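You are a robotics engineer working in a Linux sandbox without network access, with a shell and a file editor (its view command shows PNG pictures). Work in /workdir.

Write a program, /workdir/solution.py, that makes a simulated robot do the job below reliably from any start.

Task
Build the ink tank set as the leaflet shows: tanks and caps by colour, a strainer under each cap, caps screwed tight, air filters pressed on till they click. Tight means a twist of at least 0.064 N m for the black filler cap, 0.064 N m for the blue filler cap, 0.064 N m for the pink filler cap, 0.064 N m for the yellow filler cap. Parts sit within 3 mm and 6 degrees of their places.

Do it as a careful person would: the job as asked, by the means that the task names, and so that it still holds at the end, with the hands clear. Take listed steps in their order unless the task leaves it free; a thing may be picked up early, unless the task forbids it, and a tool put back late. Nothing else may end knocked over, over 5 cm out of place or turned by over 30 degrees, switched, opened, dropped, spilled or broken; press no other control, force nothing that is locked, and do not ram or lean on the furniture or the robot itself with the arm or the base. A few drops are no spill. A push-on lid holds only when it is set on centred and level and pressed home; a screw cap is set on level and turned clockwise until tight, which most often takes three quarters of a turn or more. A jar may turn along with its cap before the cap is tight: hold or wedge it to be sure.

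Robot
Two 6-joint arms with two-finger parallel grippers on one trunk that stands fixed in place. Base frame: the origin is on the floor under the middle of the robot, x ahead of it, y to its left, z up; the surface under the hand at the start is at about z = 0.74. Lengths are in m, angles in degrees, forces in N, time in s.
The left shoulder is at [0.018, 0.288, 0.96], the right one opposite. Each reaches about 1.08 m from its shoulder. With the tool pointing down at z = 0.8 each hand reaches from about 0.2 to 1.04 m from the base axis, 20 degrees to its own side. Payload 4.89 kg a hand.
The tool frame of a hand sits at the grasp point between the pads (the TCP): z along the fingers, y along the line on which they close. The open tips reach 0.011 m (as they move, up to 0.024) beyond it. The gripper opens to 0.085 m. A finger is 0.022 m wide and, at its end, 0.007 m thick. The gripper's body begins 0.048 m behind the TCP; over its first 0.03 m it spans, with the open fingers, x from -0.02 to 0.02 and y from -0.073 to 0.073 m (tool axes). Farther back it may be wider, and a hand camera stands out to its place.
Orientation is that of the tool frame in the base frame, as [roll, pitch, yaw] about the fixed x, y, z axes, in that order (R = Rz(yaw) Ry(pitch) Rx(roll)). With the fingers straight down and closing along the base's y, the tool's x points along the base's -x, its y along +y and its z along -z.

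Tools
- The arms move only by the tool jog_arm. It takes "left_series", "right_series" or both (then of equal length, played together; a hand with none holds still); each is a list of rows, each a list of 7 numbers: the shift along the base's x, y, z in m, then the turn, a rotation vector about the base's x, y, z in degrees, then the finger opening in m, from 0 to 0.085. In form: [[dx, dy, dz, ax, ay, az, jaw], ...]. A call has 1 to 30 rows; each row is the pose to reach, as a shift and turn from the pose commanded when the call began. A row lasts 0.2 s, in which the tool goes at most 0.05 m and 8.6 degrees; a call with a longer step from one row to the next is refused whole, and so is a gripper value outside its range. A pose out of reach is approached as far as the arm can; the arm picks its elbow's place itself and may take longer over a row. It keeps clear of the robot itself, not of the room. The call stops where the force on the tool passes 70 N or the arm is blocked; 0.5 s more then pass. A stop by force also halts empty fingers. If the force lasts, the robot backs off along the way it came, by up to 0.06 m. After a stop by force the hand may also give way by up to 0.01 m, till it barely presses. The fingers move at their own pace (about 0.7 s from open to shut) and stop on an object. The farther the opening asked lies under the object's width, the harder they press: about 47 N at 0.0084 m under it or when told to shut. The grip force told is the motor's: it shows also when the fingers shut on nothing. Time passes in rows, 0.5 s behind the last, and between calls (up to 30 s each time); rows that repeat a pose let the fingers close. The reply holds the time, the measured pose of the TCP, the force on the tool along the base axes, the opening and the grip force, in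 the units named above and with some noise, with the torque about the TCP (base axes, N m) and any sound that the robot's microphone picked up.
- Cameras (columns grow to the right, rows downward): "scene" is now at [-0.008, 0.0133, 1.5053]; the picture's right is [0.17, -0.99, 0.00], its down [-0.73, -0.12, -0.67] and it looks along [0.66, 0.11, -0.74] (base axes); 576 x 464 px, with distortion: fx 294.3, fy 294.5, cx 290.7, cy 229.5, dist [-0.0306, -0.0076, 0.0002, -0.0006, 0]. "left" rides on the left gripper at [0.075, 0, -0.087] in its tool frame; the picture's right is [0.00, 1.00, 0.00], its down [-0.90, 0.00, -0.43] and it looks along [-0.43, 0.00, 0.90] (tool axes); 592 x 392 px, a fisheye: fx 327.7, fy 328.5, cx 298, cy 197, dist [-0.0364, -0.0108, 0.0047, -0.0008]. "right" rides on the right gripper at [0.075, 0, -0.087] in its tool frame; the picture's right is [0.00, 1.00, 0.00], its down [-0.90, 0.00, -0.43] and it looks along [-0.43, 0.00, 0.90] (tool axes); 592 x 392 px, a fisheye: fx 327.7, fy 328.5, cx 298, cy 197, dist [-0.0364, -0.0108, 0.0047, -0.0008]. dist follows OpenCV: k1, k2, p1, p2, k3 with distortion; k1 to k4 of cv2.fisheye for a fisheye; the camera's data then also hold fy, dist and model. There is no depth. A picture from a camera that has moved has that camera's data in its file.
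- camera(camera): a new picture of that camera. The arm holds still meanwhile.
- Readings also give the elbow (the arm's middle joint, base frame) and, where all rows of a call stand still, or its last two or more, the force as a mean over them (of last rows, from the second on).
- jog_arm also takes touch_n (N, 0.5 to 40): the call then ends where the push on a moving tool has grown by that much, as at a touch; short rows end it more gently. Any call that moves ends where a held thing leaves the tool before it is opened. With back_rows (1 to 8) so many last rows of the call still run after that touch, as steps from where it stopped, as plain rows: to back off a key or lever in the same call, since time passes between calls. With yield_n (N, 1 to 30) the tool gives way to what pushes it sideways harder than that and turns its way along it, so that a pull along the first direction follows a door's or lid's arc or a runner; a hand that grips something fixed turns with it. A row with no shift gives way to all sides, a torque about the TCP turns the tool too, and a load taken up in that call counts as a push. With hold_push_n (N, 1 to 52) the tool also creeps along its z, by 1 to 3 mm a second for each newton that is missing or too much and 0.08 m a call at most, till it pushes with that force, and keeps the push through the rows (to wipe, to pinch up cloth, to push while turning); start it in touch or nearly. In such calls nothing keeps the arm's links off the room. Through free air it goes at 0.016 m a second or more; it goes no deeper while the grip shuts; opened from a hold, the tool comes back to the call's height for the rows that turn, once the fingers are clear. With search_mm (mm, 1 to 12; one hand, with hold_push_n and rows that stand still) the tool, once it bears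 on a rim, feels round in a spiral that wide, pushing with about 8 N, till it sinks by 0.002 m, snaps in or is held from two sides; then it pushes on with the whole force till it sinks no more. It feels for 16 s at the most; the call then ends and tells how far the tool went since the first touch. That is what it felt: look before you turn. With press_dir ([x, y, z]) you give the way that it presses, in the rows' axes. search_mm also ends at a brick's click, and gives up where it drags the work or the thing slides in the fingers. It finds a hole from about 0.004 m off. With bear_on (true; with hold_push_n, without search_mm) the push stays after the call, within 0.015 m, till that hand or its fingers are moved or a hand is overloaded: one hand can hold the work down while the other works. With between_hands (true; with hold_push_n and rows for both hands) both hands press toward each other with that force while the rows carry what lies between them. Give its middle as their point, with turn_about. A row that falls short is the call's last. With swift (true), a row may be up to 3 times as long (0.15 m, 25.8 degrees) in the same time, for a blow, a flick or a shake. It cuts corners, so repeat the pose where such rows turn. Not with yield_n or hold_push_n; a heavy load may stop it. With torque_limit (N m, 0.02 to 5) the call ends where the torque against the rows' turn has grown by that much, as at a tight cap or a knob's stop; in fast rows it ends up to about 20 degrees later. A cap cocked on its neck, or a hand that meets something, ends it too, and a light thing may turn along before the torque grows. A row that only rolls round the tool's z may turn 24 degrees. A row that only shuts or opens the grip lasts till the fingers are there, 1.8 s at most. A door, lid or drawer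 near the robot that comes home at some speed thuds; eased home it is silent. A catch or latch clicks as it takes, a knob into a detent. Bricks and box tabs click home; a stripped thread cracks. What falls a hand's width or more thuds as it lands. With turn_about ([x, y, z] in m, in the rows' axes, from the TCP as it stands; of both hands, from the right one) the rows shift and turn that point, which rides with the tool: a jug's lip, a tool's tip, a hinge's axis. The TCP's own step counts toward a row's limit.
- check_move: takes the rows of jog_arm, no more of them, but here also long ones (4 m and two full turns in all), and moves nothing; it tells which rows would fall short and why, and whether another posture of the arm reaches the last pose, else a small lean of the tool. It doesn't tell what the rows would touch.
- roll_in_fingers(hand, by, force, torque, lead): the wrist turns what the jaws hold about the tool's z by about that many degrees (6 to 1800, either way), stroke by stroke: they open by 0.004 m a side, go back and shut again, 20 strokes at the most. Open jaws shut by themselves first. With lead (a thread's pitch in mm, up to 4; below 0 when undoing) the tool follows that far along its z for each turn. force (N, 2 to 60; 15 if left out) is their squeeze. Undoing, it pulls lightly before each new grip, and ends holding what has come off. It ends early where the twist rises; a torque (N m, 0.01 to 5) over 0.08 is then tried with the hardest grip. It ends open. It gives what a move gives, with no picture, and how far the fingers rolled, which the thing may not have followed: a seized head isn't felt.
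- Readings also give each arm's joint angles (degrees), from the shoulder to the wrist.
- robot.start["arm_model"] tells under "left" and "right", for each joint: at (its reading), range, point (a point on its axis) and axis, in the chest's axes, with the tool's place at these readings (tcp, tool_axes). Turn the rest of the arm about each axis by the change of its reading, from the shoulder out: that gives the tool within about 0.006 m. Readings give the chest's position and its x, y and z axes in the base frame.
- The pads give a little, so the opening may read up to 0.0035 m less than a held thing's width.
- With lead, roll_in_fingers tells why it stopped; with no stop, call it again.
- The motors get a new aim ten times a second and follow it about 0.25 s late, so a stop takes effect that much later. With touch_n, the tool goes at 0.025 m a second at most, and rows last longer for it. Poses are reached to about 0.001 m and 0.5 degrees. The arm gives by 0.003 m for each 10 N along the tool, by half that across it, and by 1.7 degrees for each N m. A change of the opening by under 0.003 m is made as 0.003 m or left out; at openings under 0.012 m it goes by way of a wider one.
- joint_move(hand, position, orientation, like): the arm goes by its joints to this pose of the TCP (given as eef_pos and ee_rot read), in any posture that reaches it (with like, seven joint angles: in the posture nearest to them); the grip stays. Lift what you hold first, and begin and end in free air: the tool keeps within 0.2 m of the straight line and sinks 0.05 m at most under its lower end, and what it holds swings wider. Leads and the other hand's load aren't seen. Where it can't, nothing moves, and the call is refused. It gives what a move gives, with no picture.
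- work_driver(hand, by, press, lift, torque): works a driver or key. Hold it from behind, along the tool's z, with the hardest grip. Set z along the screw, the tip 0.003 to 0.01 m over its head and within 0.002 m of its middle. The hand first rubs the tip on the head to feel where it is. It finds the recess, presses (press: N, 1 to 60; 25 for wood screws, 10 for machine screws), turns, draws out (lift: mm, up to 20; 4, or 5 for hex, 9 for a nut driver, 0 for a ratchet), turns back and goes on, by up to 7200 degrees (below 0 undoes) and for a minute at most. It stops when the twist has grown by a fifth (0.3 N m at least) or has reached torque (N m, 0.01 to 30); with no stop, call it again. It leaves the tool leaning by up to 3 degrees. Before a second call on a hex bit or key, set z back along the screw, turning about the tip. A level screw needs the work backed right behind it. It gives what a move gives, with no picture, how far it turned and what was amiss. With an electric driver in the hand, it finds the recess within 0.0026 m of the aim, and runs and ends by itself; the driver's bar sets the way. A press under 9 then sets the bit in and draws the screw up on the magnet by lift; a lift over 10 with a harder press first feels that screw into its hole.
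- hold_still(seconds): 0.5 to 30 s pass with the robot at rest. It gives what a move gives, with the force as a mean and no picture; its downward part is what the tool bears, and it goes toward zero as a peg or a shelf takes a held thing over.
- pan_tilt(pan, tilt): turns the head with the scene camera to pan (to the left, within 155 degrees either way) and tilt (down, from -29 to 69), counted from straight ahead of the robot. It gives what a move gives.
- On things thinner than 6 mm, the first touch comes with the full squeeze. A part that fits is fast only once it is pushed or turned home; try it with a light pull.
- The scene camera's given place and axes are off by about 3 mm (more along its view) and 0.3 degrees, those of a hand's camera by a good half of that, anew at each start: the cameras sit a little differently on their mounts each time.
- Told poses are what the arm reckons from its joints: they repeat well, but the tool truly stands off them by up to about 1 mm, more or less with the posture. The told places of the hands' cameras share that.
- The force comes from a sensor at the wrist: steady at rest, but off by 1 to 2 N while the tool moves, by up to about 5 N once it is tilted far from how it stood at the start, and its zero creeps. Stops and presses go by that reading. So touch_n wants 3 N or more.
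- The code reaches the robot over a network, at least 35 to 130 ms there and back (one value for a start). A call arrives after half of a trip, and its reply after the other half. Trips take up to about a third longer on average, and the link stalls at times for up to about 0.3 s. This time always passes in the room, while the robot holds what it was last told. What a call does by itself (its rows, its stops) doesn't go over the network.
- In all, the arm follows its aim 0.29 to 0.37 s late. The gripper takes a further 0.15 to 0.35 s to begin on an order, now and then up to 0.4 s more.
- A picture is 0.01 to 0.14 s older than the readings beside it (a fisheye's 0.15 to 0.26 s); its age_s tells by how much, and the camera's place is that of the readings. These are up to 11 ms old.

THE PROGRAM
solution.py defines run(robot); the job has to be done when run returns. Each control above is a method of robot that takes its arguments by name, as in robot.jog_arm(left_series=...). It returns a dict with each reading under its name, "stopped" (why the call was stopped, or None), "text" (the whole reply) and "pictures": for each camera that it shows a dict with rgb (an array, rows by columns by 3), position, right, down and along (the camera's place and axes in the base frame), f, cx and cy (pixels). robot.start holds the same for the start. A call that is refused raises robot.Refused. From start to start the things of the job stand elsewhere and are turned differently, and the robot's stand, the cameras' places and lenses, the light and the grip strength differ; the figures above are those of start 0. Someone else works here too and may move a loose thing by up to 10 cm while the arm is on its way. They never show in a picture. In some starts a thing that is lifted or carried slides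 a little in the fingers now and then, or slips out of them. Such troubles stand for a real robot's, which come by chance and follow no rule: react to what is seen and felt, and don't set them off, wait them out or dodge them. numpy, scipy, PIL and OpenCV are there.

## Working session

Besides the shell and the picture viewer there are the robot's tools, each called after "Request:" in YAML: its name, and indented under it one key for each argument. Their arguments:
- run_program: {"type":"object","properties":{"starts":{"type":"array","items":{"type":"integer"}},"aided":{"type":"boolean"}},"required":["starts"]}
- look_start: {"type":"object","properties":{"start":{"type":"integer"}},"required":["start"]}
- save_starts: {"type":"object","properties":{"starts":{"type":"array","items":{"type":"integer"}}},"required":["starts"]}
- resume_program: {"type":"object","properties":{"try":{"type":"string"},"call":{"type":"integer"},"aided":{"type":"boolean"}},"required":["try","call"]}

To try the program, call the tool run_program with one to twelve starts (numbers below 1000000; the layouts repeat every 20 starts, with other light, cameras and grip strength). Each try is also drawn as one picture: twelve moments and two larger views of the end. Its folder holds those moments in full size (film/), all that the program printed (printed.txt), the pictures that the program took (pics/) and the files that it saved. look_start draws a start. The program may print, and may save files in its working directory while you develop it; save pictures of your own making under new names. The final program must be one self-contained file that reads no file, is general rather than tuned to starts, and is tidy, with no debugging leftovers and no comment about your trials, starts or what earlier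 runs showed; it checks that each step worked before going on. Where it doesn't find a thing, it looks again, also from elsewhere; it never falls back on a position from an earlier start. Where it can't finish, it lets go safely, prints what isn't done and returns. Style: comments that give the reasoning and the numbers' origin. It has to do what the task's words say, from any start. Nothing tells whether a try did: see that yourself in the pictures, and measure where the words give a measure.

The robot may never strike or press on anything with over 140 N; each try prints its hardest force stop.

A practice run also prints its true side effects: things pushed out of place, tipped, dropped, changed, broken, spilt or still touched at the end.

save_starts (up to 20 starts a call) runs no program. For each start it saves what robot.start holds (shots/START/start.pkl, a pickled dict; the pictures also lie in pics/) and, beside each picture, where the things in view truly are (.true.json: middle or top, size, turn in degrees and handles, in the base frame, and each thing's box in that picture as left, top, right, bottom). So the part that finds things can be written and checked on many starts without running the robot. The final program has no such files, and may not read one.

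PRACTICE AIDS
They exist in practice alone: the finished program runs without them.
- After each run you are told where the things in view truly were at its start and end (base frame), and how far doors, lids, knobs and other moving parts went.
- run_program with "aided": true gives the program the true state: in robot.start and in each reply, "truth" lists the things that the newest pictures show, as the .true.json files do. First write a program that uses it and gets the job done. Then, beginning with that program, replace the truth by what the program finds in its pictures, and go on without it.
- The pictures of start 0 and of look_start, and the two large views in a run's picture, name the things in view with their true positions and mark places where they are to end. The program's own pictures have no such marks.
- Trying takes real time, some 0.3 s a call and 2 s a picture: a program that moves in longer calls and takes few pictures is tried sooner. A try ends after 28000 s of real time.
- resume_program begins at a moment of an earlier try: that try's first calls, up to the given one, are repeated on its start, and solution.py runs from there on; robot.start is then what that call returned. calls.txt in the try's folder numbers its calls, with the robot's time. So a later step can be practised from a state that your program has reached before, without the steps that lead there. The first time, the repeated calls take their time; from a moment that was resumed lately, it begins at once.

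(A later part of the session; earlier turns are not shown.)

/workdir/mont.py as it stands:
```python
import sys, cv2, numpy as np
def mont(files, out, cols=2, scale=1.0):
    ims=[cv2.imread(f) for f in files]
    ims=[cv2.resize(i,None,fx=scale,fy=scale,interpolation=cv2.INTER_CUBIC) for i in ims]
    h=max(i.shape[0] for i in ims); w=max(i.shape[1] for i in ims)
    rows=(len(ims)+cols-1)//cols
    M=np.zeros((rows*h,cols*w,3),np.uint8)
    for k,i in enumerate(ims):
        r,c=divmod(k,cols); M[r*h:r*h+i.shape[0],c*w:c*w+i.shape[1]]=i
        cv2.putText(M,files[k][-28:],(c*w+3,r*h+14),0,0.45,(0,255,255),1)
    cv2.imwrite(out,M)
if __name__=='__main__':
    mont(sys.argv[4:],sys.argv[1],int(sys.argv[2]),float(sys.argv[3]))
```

Request:
run_program:
  starts: [0]
  aided: true

```text
start 0: the program ran to its end; ended at 160 s after 91 calls; force stops 0; side effects: none; picture: runs/004_start0/film.png
truly, at the start (base frame, m): tank holder middle [0.678, 0.155, 0.754], turned -84.0 degrees; black ink tank middle [0.63, 0.548, 0.786], turned 97.0 degrees; ink strainer middle [0.781, -0.078, 0.752], turned 9.0 degrees; blue ink tank middle [0.606, 0.433, 0.786], turned 88.0 degrees; ink strainer middle [0.73, -0.121, 0.752], turned 31.0 degrees; pink ink tank middle [0.796, 0.602, 0.786], turned 67.0 degrees; ink strainer middle [0.692, -0.19, 0.752], turned 135.0 degrees; yellow ink tank middle [0.694, 0.378, 0.786], turned 11.0 degrees; ink strainer middle [0.646, -0.17, 0.752], turned -168.0 degrees; tank cover plate middle [0.814, 0.429, 0.754], turned -97.0 degrees; black filler cap middle [0.658, 0.007, 0.752], turned 28.0 degrees; air filter middle [0.787, 0.068, 0.75], turned -91.0 degrees; blue filler cap middle [0.601, -0.275, 0.752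], turned -45.0 degrees; air filter middle [0.809, 0.007, 0.75], turned 83.0 degrees; pink filler cap middle [0.562, 0.015, 0.752], turned -165.0 degrees; air filter middle [0.653, -0.07, 0.75], turned 175.0 degrees
truly, at the end (base frame, m): tank holder middle [0.678, 0.155, 0.754], turned -84.0 degrees; black ink tank middle [0.678, 0.234, 0.794], turned -83.0 degrees; ink strainer middle [0.781, -0.078, 0.752], turned 9.0 degrees; blue ink tank middle [0.684, 0.182, 0.794], turned -84.0 degrees; ink strainer middle [0.73, -0.121, 0.752], turned 31.0 degrees; pink ink tank middle [0.69, 0.13, 0.794], turned -84.0 degrees; ink strainer middle [0.692, -0.19, 0.752], turned 135.0 degrees; yellow ink tank middle [0.694, 0.078, 0.794], turned -84.0 degrees; ink strainer middle [0.646, -0.17, 0.752], turned -168.0 degrees; tank cover plate middle [0.688, 0.157, 0.824], turned -84.0 degrees; black filler cap middle [0.658, 0.007, 0.752], turned 28.0 degrees; air filter middle [0.787, 0.068, 0.75], turned -91.0 degrees; blue filler cap middle [0.601, -0.275, 0.752], turned -45.0 degrees; air filter middle [0.809, 0.007, 0.75], turned 83.0 degrees; pink filler cap middle [0.562, 0.015, 0.752], turned -165.0 degrees; air filter middle [0.653, -0.07, 0.75], turned 175.0 degrees
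the tool changed by as much as was asked; the commanded pose now lies on the row's line, as far along as the tool got"]
still t 123.4 pos [694.3  78.8 811.7] [179.9, 0.0, 95.8] F [ 0.1 -0.4  0.1] T [0.08, 0.06, 0.0] w 0.056 22.9 stop None []
open t 125.2 pos [693.8  78.7 811.8] [179.9, 0.3, 95.8] F [-0.1 -0.3 -0.5] T [0.05, -0.04, 0.01] w 0.0661 0.1 stop None []
up t 126.8 pos [693.7  78.7 889.6] [179.9, 0.3, 95.8] F [0.4 0.2 0.3] T [-0.03, 0.03, 0.0] w 0.0661 0.1 stop None []
 seated 1.0 [-0.38  0.17  3.28 -0.07  0.29  0.45]
over t 134.0 pos [814.4 429.  840.2] [-179.9, -0.2, -97.3] F [-0.4  0.5  0.8] T [-0.08, -0.09, 0.02] w 0.07 0.1 stop None []
plate 0.991869918699187 (813.4 429.1 752.3) yaw -97.24 lean 0.35 [-0.04 -0.59  0.32  0.02  0.35 -0.24]
down t 135.8 pos [813.  428.7 770.8] [-180.0, 0.3, -97.3] F [0.1 0.7 0.2] T [-0.08, -0.01, 0.02] w 0.07 0.0 stop None []
grip t 137.6 pos [812.9 428.7 770.8] [180.0, 0.3, -96.8] F [ 0.2 -0.5  0.9] T [0.06, 0.0, 0.01] w 0.0547 27.6 stop None []
lift t 139.4 pos [813.2 428.8 900.1] [180.0, 0.3, -96.8] F [ 0.5  0.5 -0.7] T [-0.07, 0.05, -0.01] w 0.0547 26.9 stop None []
 held 0.7781569965870307 [ 0.12 -1.33 -0.12  0.03  0.58  0.04]
carry t 142.4 pos [685.4 156.6 865.9] [179.7, 0.3, -84.4] F [0.8 0.4 0.3] T [-0.05, 0.07, 0.0] w 0.0547 26.5 stop None []
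 held 0.5771812080536913 [ 0.21 -0.86  0.32 -0.18  0.17 -0.15]
align t 143.6 pos [687.3 156.8 860.4] [-179.8, -0.2, -83.9] F [ 0.4  0.  -0.5] T [0.01, 0.02, 0.01] w 0.0547 27.3 stop None []
in t 150.3 pos [687.6 156.5 840. ] [-179.7, -0.7, -83.9] F [ 0.5 -0.4  1.5] T [0.04, 0.02, 0.01] w 0.0547 27.7 stop stopped in row 5 (left hand): the force on the tool changed by as much as was asked; the commanded pose now lies on the row's line, as far along as the tool got ["stopped in row 5 (left hand): the force on the tool changed by as much as was asked; the commanded pose now lies on the row's line, as far along as the tool got"]
open t 152.4 pos [687.5 156.3 840. ] [-179.7, -0.2, -83.9] F [0.  0.1 1.4] T [0.0, -0.03, 0.0] w 0.0661 0.0 stop None []
up t 154.0 pos [687.4 156.  919.8] [179.9, -0.2, -83.9] F [0.2 0.  0.3] T [0.0, 0.01, 0.01] w 0.0661 0.0 stop None []
 seated 0.7553763440860215 [ 0.3   0.73  7.36 -0.33 -1.82  0.11]
side t 157.8 pos [707.  159.  879.8] [-179.9, -0.2, -173.8] F [0.1 0.1 0.5] T [-0.01, 0.0, 0.01] w 0.0661 0.0 stop None []
side t 159.9 pos [696.7 155.5 885.8] [180.0, 30.0, -174.1] F [ 1.5  1.  -0.8] T [-0.09, 0.11, -0.1] w 0.0661 0.0 stop None []
```

```bash
cd /workdir; ls . src runs; cut -c1-210 runs/004_start0/printed.txt | head -70; python3 mont.py v/a.png 3 1 $(ls runs/004_start0/pics/*left.png | sed -n '6,8p;15,16p;22,27p')
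```

```text
.:
colstat.py
dev.py
exp1.py
fitdims.py
lib.py
mont.py
mv.py
pics
runs
shots
solution.py
src
start0
t_search.py
v

runs:
002_start0
003_start0
004_start0

src:
10_geometry.py
20_shapes.py
30_parts.py
40_views.py
50_search.py
60_hand.py
cal t 3.6 pos [686.9 155.6 929.8] [-180.0, -0.1, 89.8] F [-0.7  0.4  0.4] T [-0.08, -0.12, -0.02] w 0.0851 0.1 stop None []
cal t 7.3 pos [706.8 156.3 879.7] [180.0, 0.0, -179.7] F [0.  0.1 0.7] T [0.01, -0.02, -0.01] w 0.0851 0.1 stop None []
cal t 11.1 pos [687.  175.6 900.3] [-179.8, 0.0, -90.1] F [-0.1  0.1  0.3] T [0.0, -0.03, 0.0] w 0.0851 0.1 stop None []
cal 0.8837592745259687 (686.0 156.4 740.1) yaw -84.09 lean 0.07 [-0.51 -0.41  2.09] [-0.19  0.05  0.01]
over t 14.9 pos [629.7 548.4 865.8] [179.9, 0.0, -82.9] F [ 0.3 -0.5  0. ] T [0.1, 0.02, 0.01] w 0.0752 0.0 stop None []
black 0.9645669291338582 (629.2 547.9 739.9) yaw 96.68 lean 0.07 [ 0.02  0.76 -0.1  -0.07 -0.01 -0.32]
down t 16.6 pos [629.8 547.8 802.5] [179.8, 0.0, -83.4] F [-0.1  0.4  0.4] T [-0.06, -0.01, 0.0] w 0.0752 0.1 stop None []
grip t 19.3 pos [629.7 547.8 802.6] [179.9, 0.0, -83.4] F [-0.3  0.   0.6] T [0.01, -0.04, 0.0] w 0.056 23.0 stop None []
lift t 21.1 pos [629.8 547.8 929.7] [179.8, 0.0, -83.4] F [-0.8 -0.5 -0.3] T [0.09, -0.12, -0.01] w 0.056 23.3 stop None []
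 held 0.9634146341463414 [-0.07  0.49  0.3  -0.26  0.43 -0.17]
carry t 28.3 pos [677.9 234.  840.7] [-179.8, -0.1, 96.1] F [-0.5  0.1  0.3] T [0.01, -0.09, 0.02] w 0.056 22.8 stop None []
 held 0.9695121951219512 [-2.11 -0.31  0.45 -0.33  0.46 -0.14]
 holder 0.823076923076923 130 [ 0.57  0.04  0.03 -0.01  0.01  0.08]
align t 29.5 pos [678.1 231.8 837.2] [179.7, 0.4, 96.2] F [-0.8  0.4 -0.4] T [-0.04, -0.12, -0.01] w 0.056 22.8 stop None []
(678.2 231.8 836.7) yaw 96.12 lean 179.47
in t 33.5 pos [678.5 232.2 810.7] [179.7, 0.7, 96.1] F [0.3 0.2 1.7] T [0.03, 0.08, 0.02] w 0.056 23.1 stop None []
seat t 35.1 pos [678.5 232.2 810.7] [179.7, 0.7, 96.1] F [0.8 0.2 1.2] T [0.03, 0.12, 0.01] w 0.056 22.8 stop stopped in row 5 (left hand): the force on the tool changed by as much as was asked; the commanded p
still t 36.3 pos [678.5 232.2 810.7] [179.7, 0.7, 96.1] F [0.1 0.2 0.8] T [0.03, 0.06, 0.01] w 0.056 23.6 stop None []
open t 38.1 pos [678.5 232.2 810.7] [179.7, 0.7, 96.1] F [0.2 0.1 0.8] T [0.01, 0.01, 0.01] w 0.0661 0.1 stop None []
up t 39.7 pos [678.  232.1 889.8] [179.7, 0.7, 96.1] F [ 0.  -0.4  0.2] T [0.07, -0.01, 0.0] w 0.0661 0.1 stop None []
 seated 0.9040404040404041 [-0.18  0.21  3.07 -0.03  0.17  0.49]
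over t 46.8 pos [606.  432.7 865.1] [-179.7, -0.2, -92.5] F [-0.3  0.9  0.8] T [-0.12, -0.05, 0.0] w 0.0749 0.0 stop None []
blue 0.9794520547945206 (605.8 433.6 740.0) yaw 87.95 lean 0.13 [ 0.62  0.19 -0.02 -0.1   0.09 -0.05]
down t 48.6 pos [605.9 433.6 803.2] [179.7, 0.2, -91.9] F [-0.2  0.4  0.5] T [-0.04, -0.04, 0.01] w 0.0749 0.1 stop None []
grip t 51.1 pos [605.8 433.6 803.2] [179.7, 0.2, -91.9] F [-0.2  0.4  0.6] T [-0.06, -0.05, 0.02] w 0.056 23.3 stop None []
lift t 52.9 pos [606.  433.6 930. ] [179.7, 0.2, -91.9] F [-0.1  0.3 -1. ] T [-0.03, -0.04, 0.0] w 0.056 23.3 stop None []
 held 0.9653179190751445 [-0.7   0.56 -0.55 -0.43  0.61 -0.16]
carry t 59.8 pos [683.6 182.8 840.8] [-179.7, -0.2, 96.1] F [-0.7  0.4 -0.4] T [-0.05, -0.12, 0.01] w 0.056 23.1 stop None []
 held 0.6404494382022472 [-2.36 -0.48 -0.16 -0.44  0.39  0.01]
 holder 0.8933333333333333 150 [ 0.12 -0.36  0.01 -0.   -0.    0.08]
align t 61.0 pos [682.9 180.1 837.8] [179.5, 0.5, 96.0] F [ 0.4  0.1 -0.2] T [0.0, 0.05, 0.0] w 0.056 22.6 stop None []
(683.2 180.2 837.3) yaw 95.98 lean 179.46
in t 65.0 pos [683.9 180.1 811.7] [179.7, 0.5, 96.0] F [ 0.7 -0.2  0.9] T [0.08, -0.03, 0.0] w 0.056 23.6 stop None []
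seat t 66.5 pos [683.8 180.  811.6] [179.7, 0.5, 96.0] F [ 1.4 -0.3  0.7] T [0.13, -0.04, -0.01] w 0.056 23.2 stop stopped in row 4 (left hand): the force on the tool changed by as much as was asked; the comman
still t 67.6 pos [683.6 180.  811.7] [179.6, 0.5, 95.9] F [2.8 0.1 0.2] T [0.08, -0.09, -0.03] w 0.056 23.8 stop None []
open t 69.5 pos [683.6 180.  811.7] [179.6, 0.5, 95.9] F [ 0.1 -0.1  0.5] T [0.03, 0.01, 0.0] w 0.0661 0.1 stop None []
up t 71.1 pos [682.6 179.9 889.6] [179.6, 0.5, 95.9] F [ 0.  -0.2 -0.3] T [0.06, -0.02, -0.02] w 0.0661 0.1 stop None []
 seated 0.9409282700421941 [-0.48 -0.07  3.37 -0.12  0.32  0.39]
over t 77.6 pos [796.5 601.9 865. ] [-179.8, 0.0, -113.1] F [ 0.1 -0.5  0.6] T [0.09, -0.01, 0.02] w 0.0749 0.0 stop None []
pink 1.0 (795.8 602.0 740.0) yaw 67.25 lean 0.11 [-0.1   0.21 -0.03 -0.05  0.1   0.25]
down t 79.4 pos [796.  602.1 803.4] [179.8, -0.3, -112.6] F [0.1 0.6 0.6] T [-0.07, -0.01, 0.02] w 0.0749 0.1 stop None []
grip t 81.4 pos [795.9 602.2 803.1] [179.8, -0.3, -112.6] F [0.2 0.4 0.4] T [-0.04, 0.0, 0.02] w 0.056 23.4 stop None []
lift t 83.2 pos [796.1 602.5 930.2] [179.8, -0.3, -112.6] F [-0.1  0.  -0.8] T [0.01, -0.02, 0.01] w 0.056 23.6 stop None []
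 held 0.96045197740113 [-0.35  0.87 -0.58 -0.36  0.16 -0.18]
carry t 89.5 pos [688.4 130.2 841.2] [-179.6, 0.2, 96.0] F [0.5 0.4 0.3] T [-0.04, 0.03, 0.03] w 0.056 22.9 stop None []
 held 0.85 [-1.79 -0.5  -0.01 -0.55 -0.28 -0.07]
 holder 0.8709677419354839 124 [ 0.54 -0.37  0.01 -0.    0.    0.07]
align t 90.8 pos [688.6 128.3 837.4] [179.5, -0.3, 96.0] F [ 0.8 -0.1 -0.1] T [0.02, 0.08, 0.02] w 0.056 22.8 stop None []
(688.6 127.9 837.1) yaw 96.05 lean 179.45
in t 94.8 pos [688.9 127.8 811.4] [179.5, -0.4, 96.0] F [0.4 0.6 2.2] T [-0.05, -0.01, 0.01] w 0.056 23.2 stop None []
seat t 96.4 pos [688.9 127.8 811.4] [179.5, -0.4, 96.0] F [-0.2  0.4  1.5] T [-0.05, -0.09, 0.02] w 0.056 23.7 stop stopped in row 5 (left hand): the force on the tool changed by as much as was asked; the comma
still t 97.5 pos [688.9 127.9 811.4] [179.5, -0.3, 96.0] F [-0.2  0.4  0.7] T [-0.04, 0.0, 0.02] w 0.056 22.9 stop None []
open t 99.3 pos [688.9 127.9 811.4] [179.5, -0.3, 96.0] F [-0.5  0.3  0.7] T [-0.04, -0.1, 0.02] w 0.0661 0.1 stop None []
up t 100.9 pos [688.4 127.8 890. ] [179.5, -0.3, 96.0] F [ 0.  -0.2  0.4] T [0.04, -0.02, 0.01] w 0.0661 0.0 stop None []
 seated 0.9873949579831933 [0.24 0.2  3.5  0.01 0.07 0.76]
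over t 105.2 pos [694.2 378.  864.6] [-179.9, 0.1, -169.1] F [-0.5  0.2 -0.3] T [-0.02, -0.1, 0.02] w 0.0749 0.1 stop None []
yellow 0.9863013698630136 (693.8 378.4 740.0) yaw 11.41 lean 0.17 [-0.16  0.48 -0.01 -0.02  0.17  0.41]
down t 107.0 pos [694.4 378.6 803.4] [-179.9, -0.4, -168.7] F [0.5 0.2 0.9] T [-0.04, 0.05, 0.04] w 0.0749 0.1 stop None []
grip t 109.5 pos [693.6 378.6 803.3] [-179.9, -0.4, -168.7] F [ 0.7 -0.5  1.2] T [0.08, 0.07, 0.03] w 0.056 23.4 stop None []
lift t 111.3 pos [693.9 378.6 930. ] [-179.9, -0.4, -168.7] F [ 0.2  1.  -1.2] T [-0.15, 0.01, -0.01] w 0.056 23.4 stop None []
 held 0.9491525423728814 [ 0.23  1.43 -0.61  0.05  0.11  0.02]
carry t 115.4 pos [694.1  78.5 840.7] [179.7, 0.2, 96.1] F [ 0.1  0.7 -0.1] T [-0.08, 0.01, 0.0] w 0.056 23.2 stop None []
 held 0.9117647058823529 [-0.05 -0.26 -0.33 -0.17  0.05  0.02]
 holder 0.8045112781954887 133 [ 0.26 -0.17  0.02 -0.   -0.    0.01]
align t 116.6 pos [694.2  78.7 837.8] [-179.8, -0.2, 96.1] F [0.6 0.1 0.6] T [0.0, 0.06, 0.0] w 0.056 23.5 stop None []
(694.1 78.6 837.4) yaw 95.90 lean 179.89
in t 120.6 pos [694.3  78.8 811.7] [179.9, 0.0, 95.8] F [ 0.6 -0.7  0.9] T [0.08, 0.06, -0.01] w 0.056 23.1 stop None []
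seat t 122.3 pos [694.2  78.8 811.7] [179.9, 0.0, 95.8] F [ 0.4 -0.4  0.5] T [0.05, 0.02, -0.01] w 0.056 23.4 stop stopped in row 5 (left hand): the force on the tool changed by as much as was asked; the comman
still t 123.4 pos [694.3  78.8 811.7] [179.9, 0.0, 95.8] F [ 0.1 -0.4  0.1] T [0.08, 0.06, 0.0] w 0.056 22.9 stop None []
open t 125.2 pos [693.8  78.7 811.8] [179.9, 0.3, 95.8] F [-0.1 -0.3 -0.5] T [0.05, -0.04, 0.01] w 0.0661 0.1 stop None []
```

View /workdir/v/a.png

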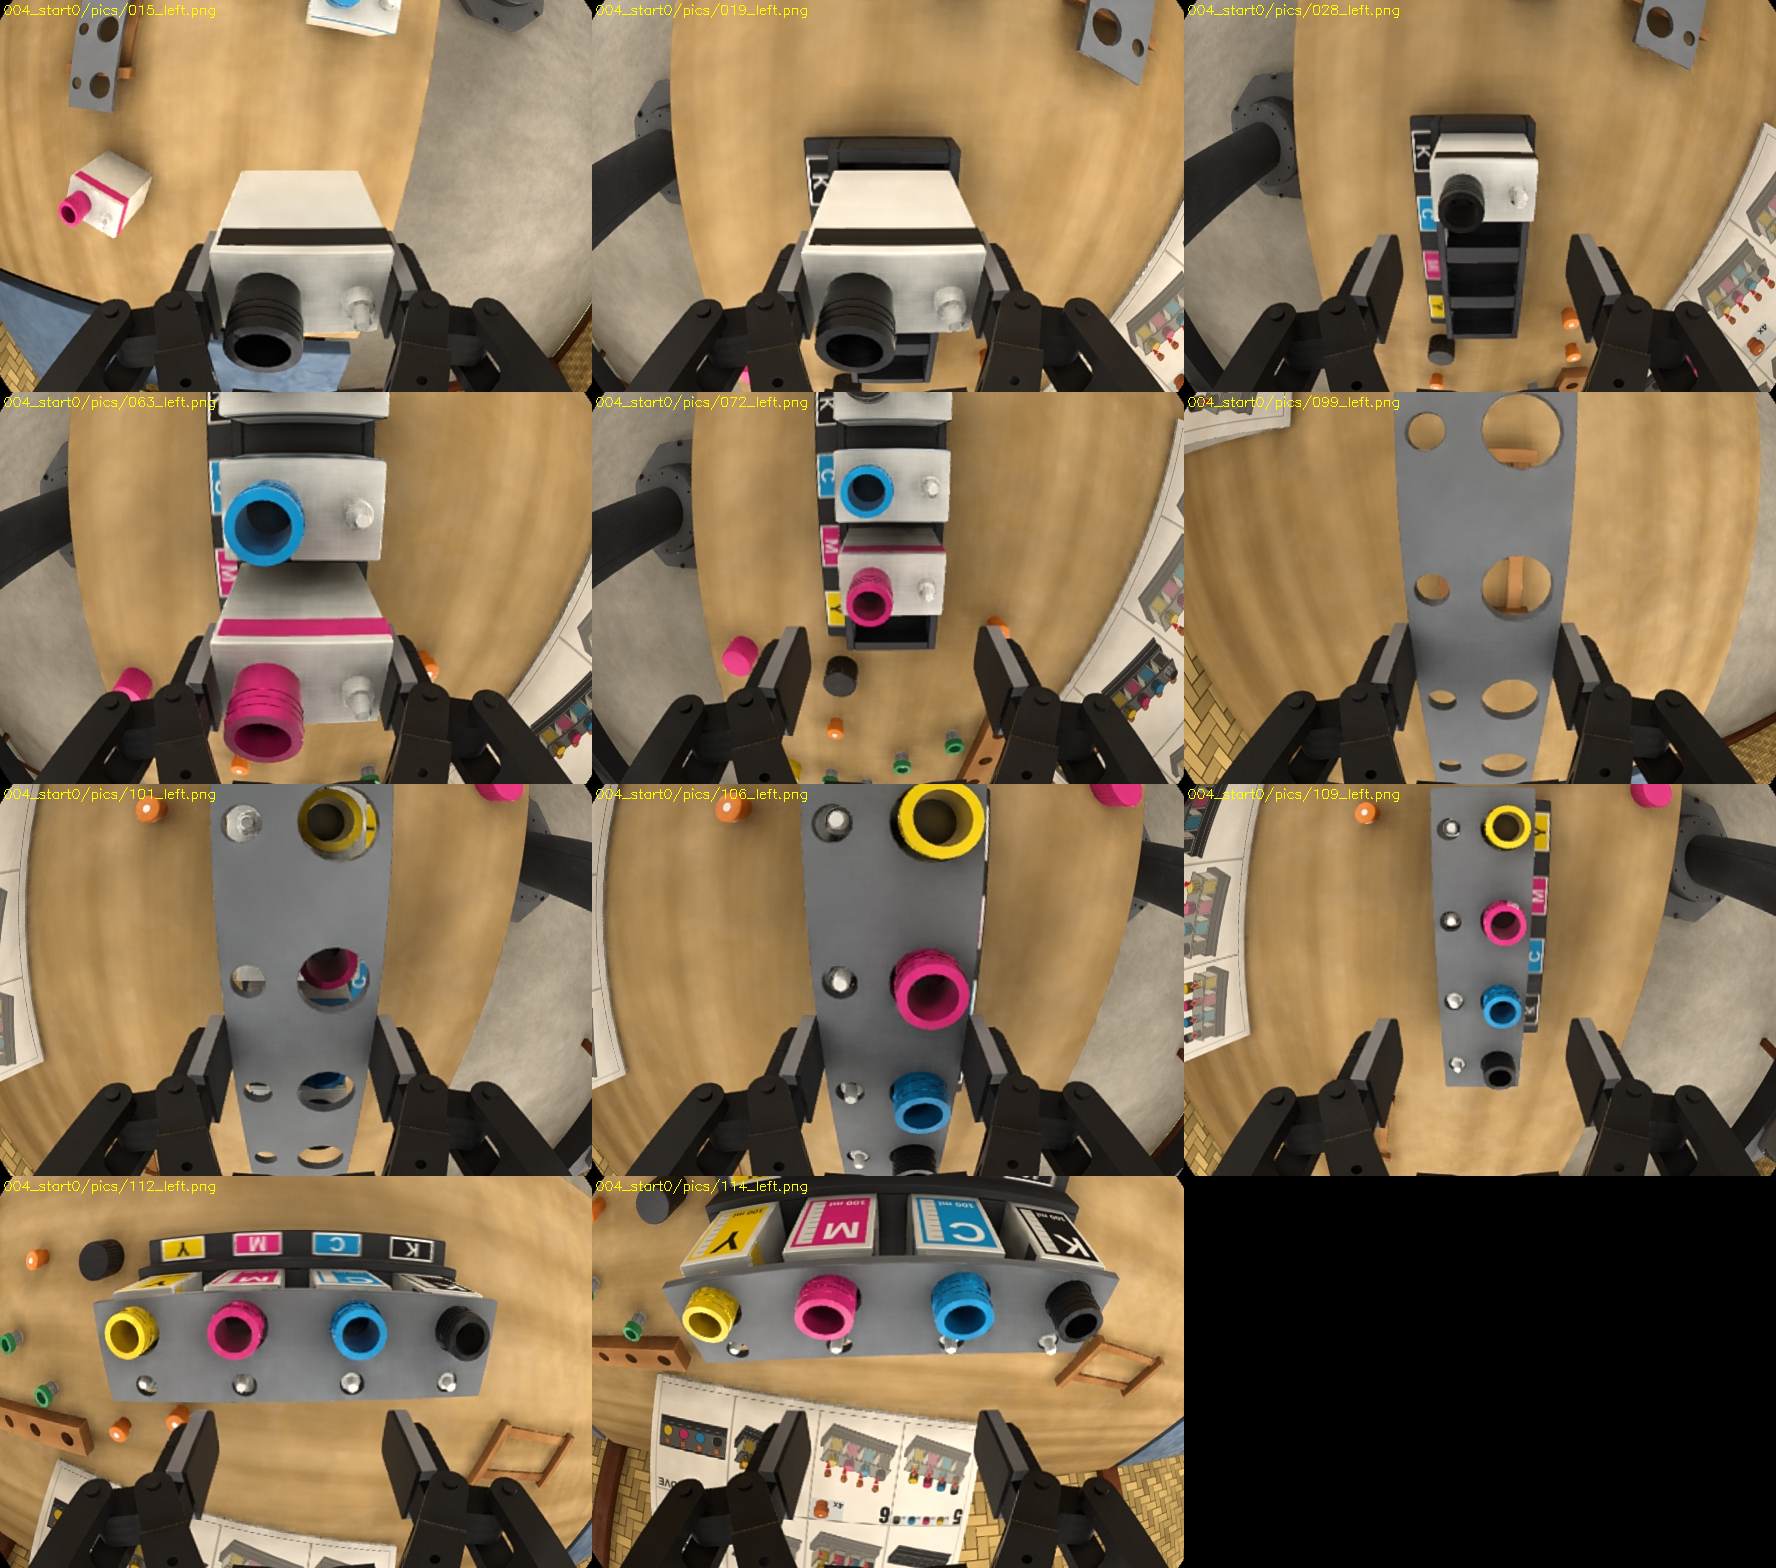

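```bash
cd /workdir && ls -la . src runs && wc -l src/*.py && cat src/00*.py 2>/dev/null; cat src/10_geometry.py src/20_shapes.py src/30_parts.py
```

```text
.:
total 116
drwxr-xr-x  8 agent agent  4096 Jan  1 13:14 .
drwxr-xr-x 22 root  root   4096 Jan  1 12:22 ..
-rw-r--r--  1 agent agent  1197 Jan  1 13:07 colstat.py
-rw-r--r--  1 agent agent  2375 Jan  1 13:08 dev.py
-rw-r--r--  1 agent agent  4753 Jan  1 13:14 exp1.py
-rw-r--r--  1 agent agent  4180 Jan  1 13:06 fitdims.py
-rw-r--r--  1 agent agent  2011 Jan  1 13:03 lib.py
-rw-r--r--  1 agent agent   637 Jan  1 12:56 mont.py
-rw-r--r--  1 agent agent  1490 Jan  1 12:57 mv.py
drwxr-xr-x  2 agent agent  4096 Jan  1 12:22 pics
drwxr-xr-x  5 agent agent  4096 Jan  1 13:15 runs
drwxr-xr-x 22 agent agent  4096 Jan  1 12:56 shots
-rw-r--r--  1 agent agent 41313 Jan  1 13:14 solution.py
drwxr-xr-x  2 agent agent  4096 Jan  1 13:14 src
drwxr-xr-x  3 agent agent  4096 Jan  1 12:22 start0
-rw-r--r--  1 agent agent  1870 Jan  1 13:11 t_search.py
drwxr-xr-x  2 agent agent  4096 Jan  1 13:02 v

runs:
total 20
drwxr-xr-x 5 agent agent 4096 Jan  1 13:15 .
drwxr-xr-x 8 agent agent 4096 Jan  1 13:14 ..
drwxr-xr-x 4 agent agent 4096 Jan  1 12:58 002_start0
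drwxr-xr-x 4 agent agent 4096 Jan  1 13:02 003_start0
drwxr-xr-x 4 agent agent 4096 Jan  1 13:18 004_start0

src:
total 56
drwxr-xr-x 2 agent agent  4096 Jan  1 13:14 .
drwxr-xr-x 8 agent agent  4096 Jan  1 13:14 ..
-rw-r--r-- 1 agent agent  1650 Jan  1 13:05 10_geometry.py
-rw-r--r-- 1 agent agent  6924 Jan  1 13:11 20_shapes.py
-rw-r--r-- 1 agent agent  5120 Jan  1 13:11 30_parts.py
-rw-r--r-- 1 agent agent 11652 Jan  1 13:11 40_views.py
-rw-r--r-- 1 agent agent  6732 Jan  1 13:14 50_search.py
-rw-r--r-- 1 agent agent  4482 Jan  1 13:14 60_hand.py
   70 src/10_geometry.py
  150 src/20_shapes.py
  106 src/30_parts.py
  233 src/40_views.py
  126 src/50_search.py
  112 src/60_hand.py
  797 total
import itertools

import cv2
import numpy as np
from scipy import ndimage
from scipy.spatial.transform import Rotation

MM = 0.001
TABLE = 0.74          # height of the table top, from the task's description
UP = np.array([0.0, 0.0, 1.0])


# ---------------------------------------------------------------- poses (4 x 4 matrices)

def shift(x=0.0, y=0.0, z=0.0):
    pose = np.eye(4)
    pose[:3, 3] = x, y, z
    return pose


def turn(x=0.0, y=0.0, z=0.0):
    """The turn by a rotation vector in degrees."""
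    pose = np.eye(4)
    pose[:3, :3] = cv2.Rodrigues(np.radians([float(x), float(y), float(z)]))[0]
    return pose


def inv(pose):
    out = np.eye(4)
    out[:3, :3] = pose[:3, :3].T
    out[:3, 3] = -pose[:3, :3].T @ pose[:3, 3]
    return out


def carry(pose, points):
    return np.asarray(points, float) @ pose[:3, :3].T + pose[:3, 3]


def nudged(pose, step):
    """The pose after a shift (mm) and a turn (degrees) along its own axes."""
    return pose @ shift(*(np.asarray(step[:3]) * MM)) @ turn(*step[3:6])


def standing(xy, yaw=0.0, z=TABLE):
    return shift(xy[0], xy[1], z) @ turn(z=yaw)


def yaw_of(pose):
    return np.degrees(np.arctan2(pose[1, 0], pose[0, 0]))


def lean_of(pose):
    return np.degrees(np.arccos(np.clip(pose[2, 2], -1, 1)))


def turn_between(a, b):
    """The rotation vector (degrees, base axes) that takes pose a to pose b."""
    return Rotation.from_matrix(b[:3, :3] @ a[:3, :3].T).as_rotvec(degrees=True)


def wrap(angle):
    return (angle + 180.0) % 360.0 - 180.0


def norm(v):
    return np.linalg.norm(v, axis=-1)


def unit(v):
    return v / np.maximum(norm(v), 1e-12)[..., None]


# ---------------------------------------------------------------- shapes
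# A part is a list of boxes, cylinders and flat marks, given in mm in the part's own frame.
# Each can tell where a ray enters it and which outline it shows to an eye. An outline is a
# set of points, each with its tangent and a direction that points out of the shape.

def line_points(a, b, outward):
    count = int(np.clip(norm(b - a) / (1.6 * MM), 3, 60))
    along = (np.arange(count)[:, None] + 0.5) / count
    return a + (b - a) * along, np.tile(unit(b - a), (count, 1)), np.tile(outward, (count, 1))


def circle_points(centre, radius):
    angle = np.linspace(0, 2 * np.pi, int(np.clip(radius / MM * 5, 20, 56)), endpoint=False)
    radial = np.stack([np.cos(angle), np.sin(angle), 0 * angle], 1)
    return centre + radius * radial, np.cross(UP, radial), radial


def joined(pieces):
    return [np.concatenate([p[k] for p in pieces] + [np.zeros((0, 3))]) for k in range(3)]


def slab_span(origin, rays, low, high):
    rays = np.where(np.abs(rays) < 1e-12, 1e-12, rays)
    a, b = (low - origin) / rays, (high - origin) / rays
    return np.minimum(a, b), np.maximum(a, b)


def outside(excess):
    """The distance to a solid (below 0 inside it), from how far a point passes each of its bounds."""
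    return norm(np.maximum(excess, 0)) + np.minimum(excess.max(-1), 0)


class Box:
    def __init__(self, x, y, z, colour):
        self.ends = np.sort(np.array([x, y, z], float), 1).T * MM
        self.colour = self.edge = colour

    def gap(self, points):
        return outside(np.abs(points - self.ends.mean(0)) - (self.ends[1] - self.ends[0]) / 2)

    def entry(self, eye, rays):
        near, far = slab_span(eye, rays, *self.ends)
        near, far = near.max(-1), far.min(-1)
        return np.where((near < far) & (near > 0), near, np.inf)

    def outline(self, eye):
        seen = [eye < self.ends[0], eye > self.ends[1]]
        pieces = []
        for (i, j), p, q in itertools.product(((0, 1), (0, 2), (1, 2)), (0, 1), (0, 1)):
            if seen[p][i] != seen[q][j]:        # between a face that is seen and one that isn't
                ends, outward = self.ends.copy(), np.zeros(3)
                ends[:, i], ends[:, j] = self.ends[p, i], self.ends[q, j]
                outward[i], outward[j] = 2 * p - 1, 2 * q - 1
                pieces.append(line_points(*ends, outward))
        return joined(pieces)


class Cylinder:
    def __init__(self, radius, z, colour, at=(0, 0)):
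        self.radius, self.z, self.at = radius * MM, np.array(z) * MM, np.array([*at, 0]) * MM
        self.colour = self.edge = colour

    def gap(self, points):
        return outside(np.stack([norm((points - self.at)[:, :2]) - self.radius,
                                 np.abs(points[:, 2] - self.z.mean()) - np.ptp(self.z) / 2], 1))

    def entry(self, eye, rays):
        start = (eye - self.at)[:2]
        a = np.maximum((rays[..., :2] ** 2).sum(-1), 1e-12)
        b = rays[..., :2] @ start
        square = b * b - a * (start @ start - self.radius ** 2)
        root = np.sqrt(np.maximum(square, 0))
        near, far = slab_span(eye[2], rays[..., 2], *self.z)
        near, far = np.maximum(near, (-b - root) / a), np.minimum(far, (-b + root) / a)
        return np.where((square > 0) & (near < far) & (near > 0), near, np.inf)

    def outline(self, eye):
        pieces = []
        for z, side in zip(self.z, (-1, 1)):
            points, tangents, radial = circle_points(self.at + z * UP, self.radius)
            wall_seen = ((eye - points) * radial).sum(1) > 0
            keep = wall_seen != ((eye[2] - z) * side > 0)
            pieces.append((points[keep], tangents[keep], radial[keep] + side * UP))
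        away = (eye - self.at)[:2]
        if norm(away) > self.radius * 1.05:
            for side in (-1, 1):
                angle = np.arctan2(away[1], away[0]) + side * np.arccos(self.radius / norm(away))
                radial = np.array([np.cos(angle), np.sin(angle), 0])
                foot = self.at + self.radius * radial
                pieces.append(line_points(foot + self.z[0] * UP, foot + self.z[1] * UP, radial))
        return joined(pieces)


class Mark:
    """A flat disc (size: its radius) or rectangle on a face: a label, a dot or a hole's mouth.
    `edge` names the colour by which its outline is found, which lies round it for a hole."""

    def __init__(self, size, at, colour, edge=None, hole=False, facing=(0, 0, 0)):
        self.frame = shift(*np.array(at) * MM) @ turn(*facing)
        self.size, self.colour, self.edge = np.array(size) * MM, colour, edge
        if np.isscalar(size):
            points, tangents, outward = circle_points(np.zeros(3), self.size)
        else:
            x, y = np.diag([*self.size / 2, 0])[:2]
            points, tangents, outward = joined([line_points(u - v, u + v, unit(u))
                                                for u, v in ((x, y), (-x, y), (y, x), (-y, x))])
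        axes = self.frame[:3, :3].T
        self.rim = carry(self.frame, points), tangents @ axes, outward @ axes * (-1 if hole else 1)

    def entry(self, eye, rays):
        eye, rays = carry(inv(self.frame), eye), rays @ self.frame[:3, :3]
        distance = -eye[2] / np.minimum(rays[..., 2], -1e-9)
        spot = eye[:2] + rays[..., :2] * distance[..., None]
        inside = (np.abs(spot) < self.size / 2).all(-1) if self.size.ndim else norm(spot) < self.size
        return np.where(inside & (distance > 0), distance - 0.01 * MM, np.inf)

    def outline(self, eye):
        return self.rim if carry(inv(self.frame), eye)[2] > 0 else joined([])

    def gap(self, points):
        return np.full(len(points), np.inf)


def first_hit(shape, eye, rays):
    """For each ray the distance to the shape (inf for a miss) and which piece it meets (-1)."""
    distances = np.stack([s.entry(eye, rays) for s in shape])
    nearest = distances.min(0)
    return nearest, np.where(np.isfinite(nearest), distances.argmin(0), -1)


def tip_reach(opening):
    """How far the finger tips stand beyond the TCP: 11 mm when open, 24 mm when shut, and in
    between on the arc of the fingers' 57 mm links."""
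    return min(24.0, np.sqrt(57.0 ** 2 - (opening / MM / 2 - 5.0) ** 2) - 32.0) * MM


def gripper_shape(opening):
    """Pads, links and body in the tool frame, a little oversized: they hide things."""
    half, tip = opening / MM / 2, tip_reach(opening) / MM
    shape = [Box((-24, 24), (-75, 75), (-80, -44), "hand")]
    for side in (-1, 1):
        shape.append(Box((-12.5, 12.5), (side * (half - 0.5), side * (half + 13)),
                         (tip - 40, tip + 1.5), "hand"))
        shape.append(Box((-19, 19), (side * max(half - 12, 0), side * (half + 42)),
                         (-46, tip - 42), "hand"))
        shape.append(Box((-16, 16), (side * (half + 3), side * (half + 30)),
                         (-46, tip - 30), "hand"))
    return shape


# ---------------------------------------------------------------- the parts
# Sizes are in mm, measured in close pictures. Each frame has its origin under the part's middle,
# z up, and -y toward the front of the finished set (the holder's label ledge).

INKS = ("black", "blue", "pink", "yellow")      # the leaflet's order, K C M Y
BAYS = (-78, -26, 26, 78)                       # x of the bays' middles
BAY_FLOOR, RIM = 4, 28                          # heights in the holder
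SHOULDER, NECK_TOP, STUB_TOP = 70, 92, 85       # heights on a tank
NECK_Y, STUB_Y = -11, 18
PLATE_THICK = 5
COLLAR = 17                                     # a strainer hangs by its collar, from this height


class Part:
    """A thing on the table. `colour` is the one to look for first, `anchor` the middle of that
    colour, `rests` the ways in which it can lie (the usual one first), and `pose` where it is."""

    def __init__(self, kind, name, shape, colour, anchor, rests, is_round=False):
        self.kind, self.name, self.shape, self.colour = kind, name, shape, colour
        self.anchor, self.rests, self.is_round = np.array(anchor) * MM, rests, is_round
        grid = np.stack(np.meshgrid(*[(-1, 1)] * 3), -1).reshape(-1, 3)
        self.corners = np.concatenate(
            [s.ends.mean(0) + grid * np.ptp(s.ends, axis=0) / 2 if isinstance(s, Box) else
             s.at + s.z.mean() * UP + grid * [s.radius, s.radius, np.ptp(s.z) / 2]
             for s in shape if not isinstance(s, Mark)])
        self.pose = None
        self.fitted = False

    def gap(self, points):
        local = carry(inv(self.pose), points)
        return min(piece.gap(local).min() for piece in self.shape)


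def lying(height, *rotation):
    return shift(z=height * MM) @ turn(*rotation)


def make_holder():
    shape = [Box((-104.5, 104.5), (-34.4, 34.4), (0, RIM), "black"),
             Box((-104.5, 104.5), (-52.4, -34), (0, 6), "black")]
    shape += [Mark((32.5, 15.7), (x, -43.5, 6), ink, "label") for x, ink in zip(BAYS, INKS)]
    return Part("holder", "holder", shape, "black", (0, 0, 20), [np.eye(4)])


def make_tank(ink):
    shape = [Box((-17.9, 17.9), (-27.9, 27.9), (3, SHOULDER), "white"),
             Box((-15, 15), (-25, 25), (0, 3), None),
             Cylinder(11, (SHOULDER, NECK_TOP), ink, at=(0, NECK_Y)),
             Cylinder(3.5, (SHOULDER, STUB_TOP), None, at=(0, STUB_Y)),
             Mark(7.8, (0, NECK_Y, NECK_TOP), None, None if ink == "black" else ink, hole=True),
             Mark((30, 45), (0, -27.9, 45.5), None, facing=(90, 0, 0)),
             Mark((35.8, 10), (0, 27.9, 61), ink, facing=(-90, 0, 0))]
    shape += [Mark((10, 53.8), (side * 17.9, 1, 61), ink, facing=(0, side * 90, 0))
              for side in (-1, 1)]
    rests = [np.eye(4), lying(18, 0, 90, 0), lying(18, 0, -90, 0),
             lying(28, 90, 0, 0), lying(28, -90, 0, 0)]
    return Part("tank", ink + " tank", shape, ink, (0, NECK_Y, 84), rests)


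def make_plate():
    shape = [Box((-102, 102), (-27.5, 27.5), (0, PLATE_THICK), "grey")]
    for x, (y, radius) in itertools.product(BAYS, ((NECK_Y, 12), (STUB_Y, 5.8))):
        shape += [Mark(radius, (x, y, PLATE_THICK), "hole", "grey", hole=True),
                  Mark(radius, (x, y, 0), "hole", "grey", hole=True, facing=(180, 0, 0))]
    return Part("plate", "cover plate", shape, "grey", (0, 0, 2.5), [lying(12), np.eye(4)])


def make_strainer():
    shape = [Cylinder(10, (COLLAR, 25), "green"), Cylinder(6.4, (0, COLLAR), "mesh"),
             Mark(6.3, (0, 0, 25), None)]
    rests = [np.eye(4), lying(25, 180, 0, 0), lying(6.3, 0, 78, 0)]
    return Part("strainer", "strainer", shape, "green", (0, 0, 22), rests, True)


def make_cap(ink):
    rests = [np.eye(4), lying(24.6, 180, 0, 0), lying(14.4, 0, 90, 0)]
    shape = [Cylinder(14.4, (0, 24.6), ink), Mark(12, (0, 0, 0), None, facing=(180, 0, 0))]
    return Part("cap", ink + " cap", shape, ink, (0, 0, 13), rests, True)


def make_filter():
    shape = [Cylinder(8.6, (8.7, 19.5), "orange"), Cylinder(6.9, (0, 8.7), "orange"),
             Mark(2.6, (0, 0, 20), None, "white"), Mark(4, (0, 0, 0), None, facing=(180, 0, 0))]
    rests = [np.eye(4), lying(19.5, 180, 0, 0), lying(8.6, 0, 90, 0)]
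    return Part("filter", "air filter", shape, "orange", (0, 0, 11), rests, True)


def make_rack():
    shape = [Box((-100, 100), (-18, 18), (0, 17), "brown")]
    shape += [Mark(8, (x, 0, 17), None) for x in BAYS]
    return Part("rack", "strainer rack", shape, "brown", (0, 0, 12), [np.eye(4)])


def make_stand():
    """The two rails on which the plate lies at first, and the low battens between them."""
    shape = [Box((x - 6, x + 6), (-40, 40), (0, 12), "brown") for x in (-64, 64)]
    shape += [Box((-64, 64), (y - 5, y + 5), (0, 4), "brown") for y in (-29, 29)]
    return Part("stand", "plate stand", shape, "brown", (0, 0, 4), [np.eye(4)])


def make_leaflet():
    """An A3 sheet that leans back by 30 degrees; the box behind it stands for its easel."""
    shape = [Box((-210, 210), (0, 4), (0, 307), "paper")]
    return Part("leaflet", "leaflet", shape, "white", (0, 0, 150), [turn(x=-30)])
```

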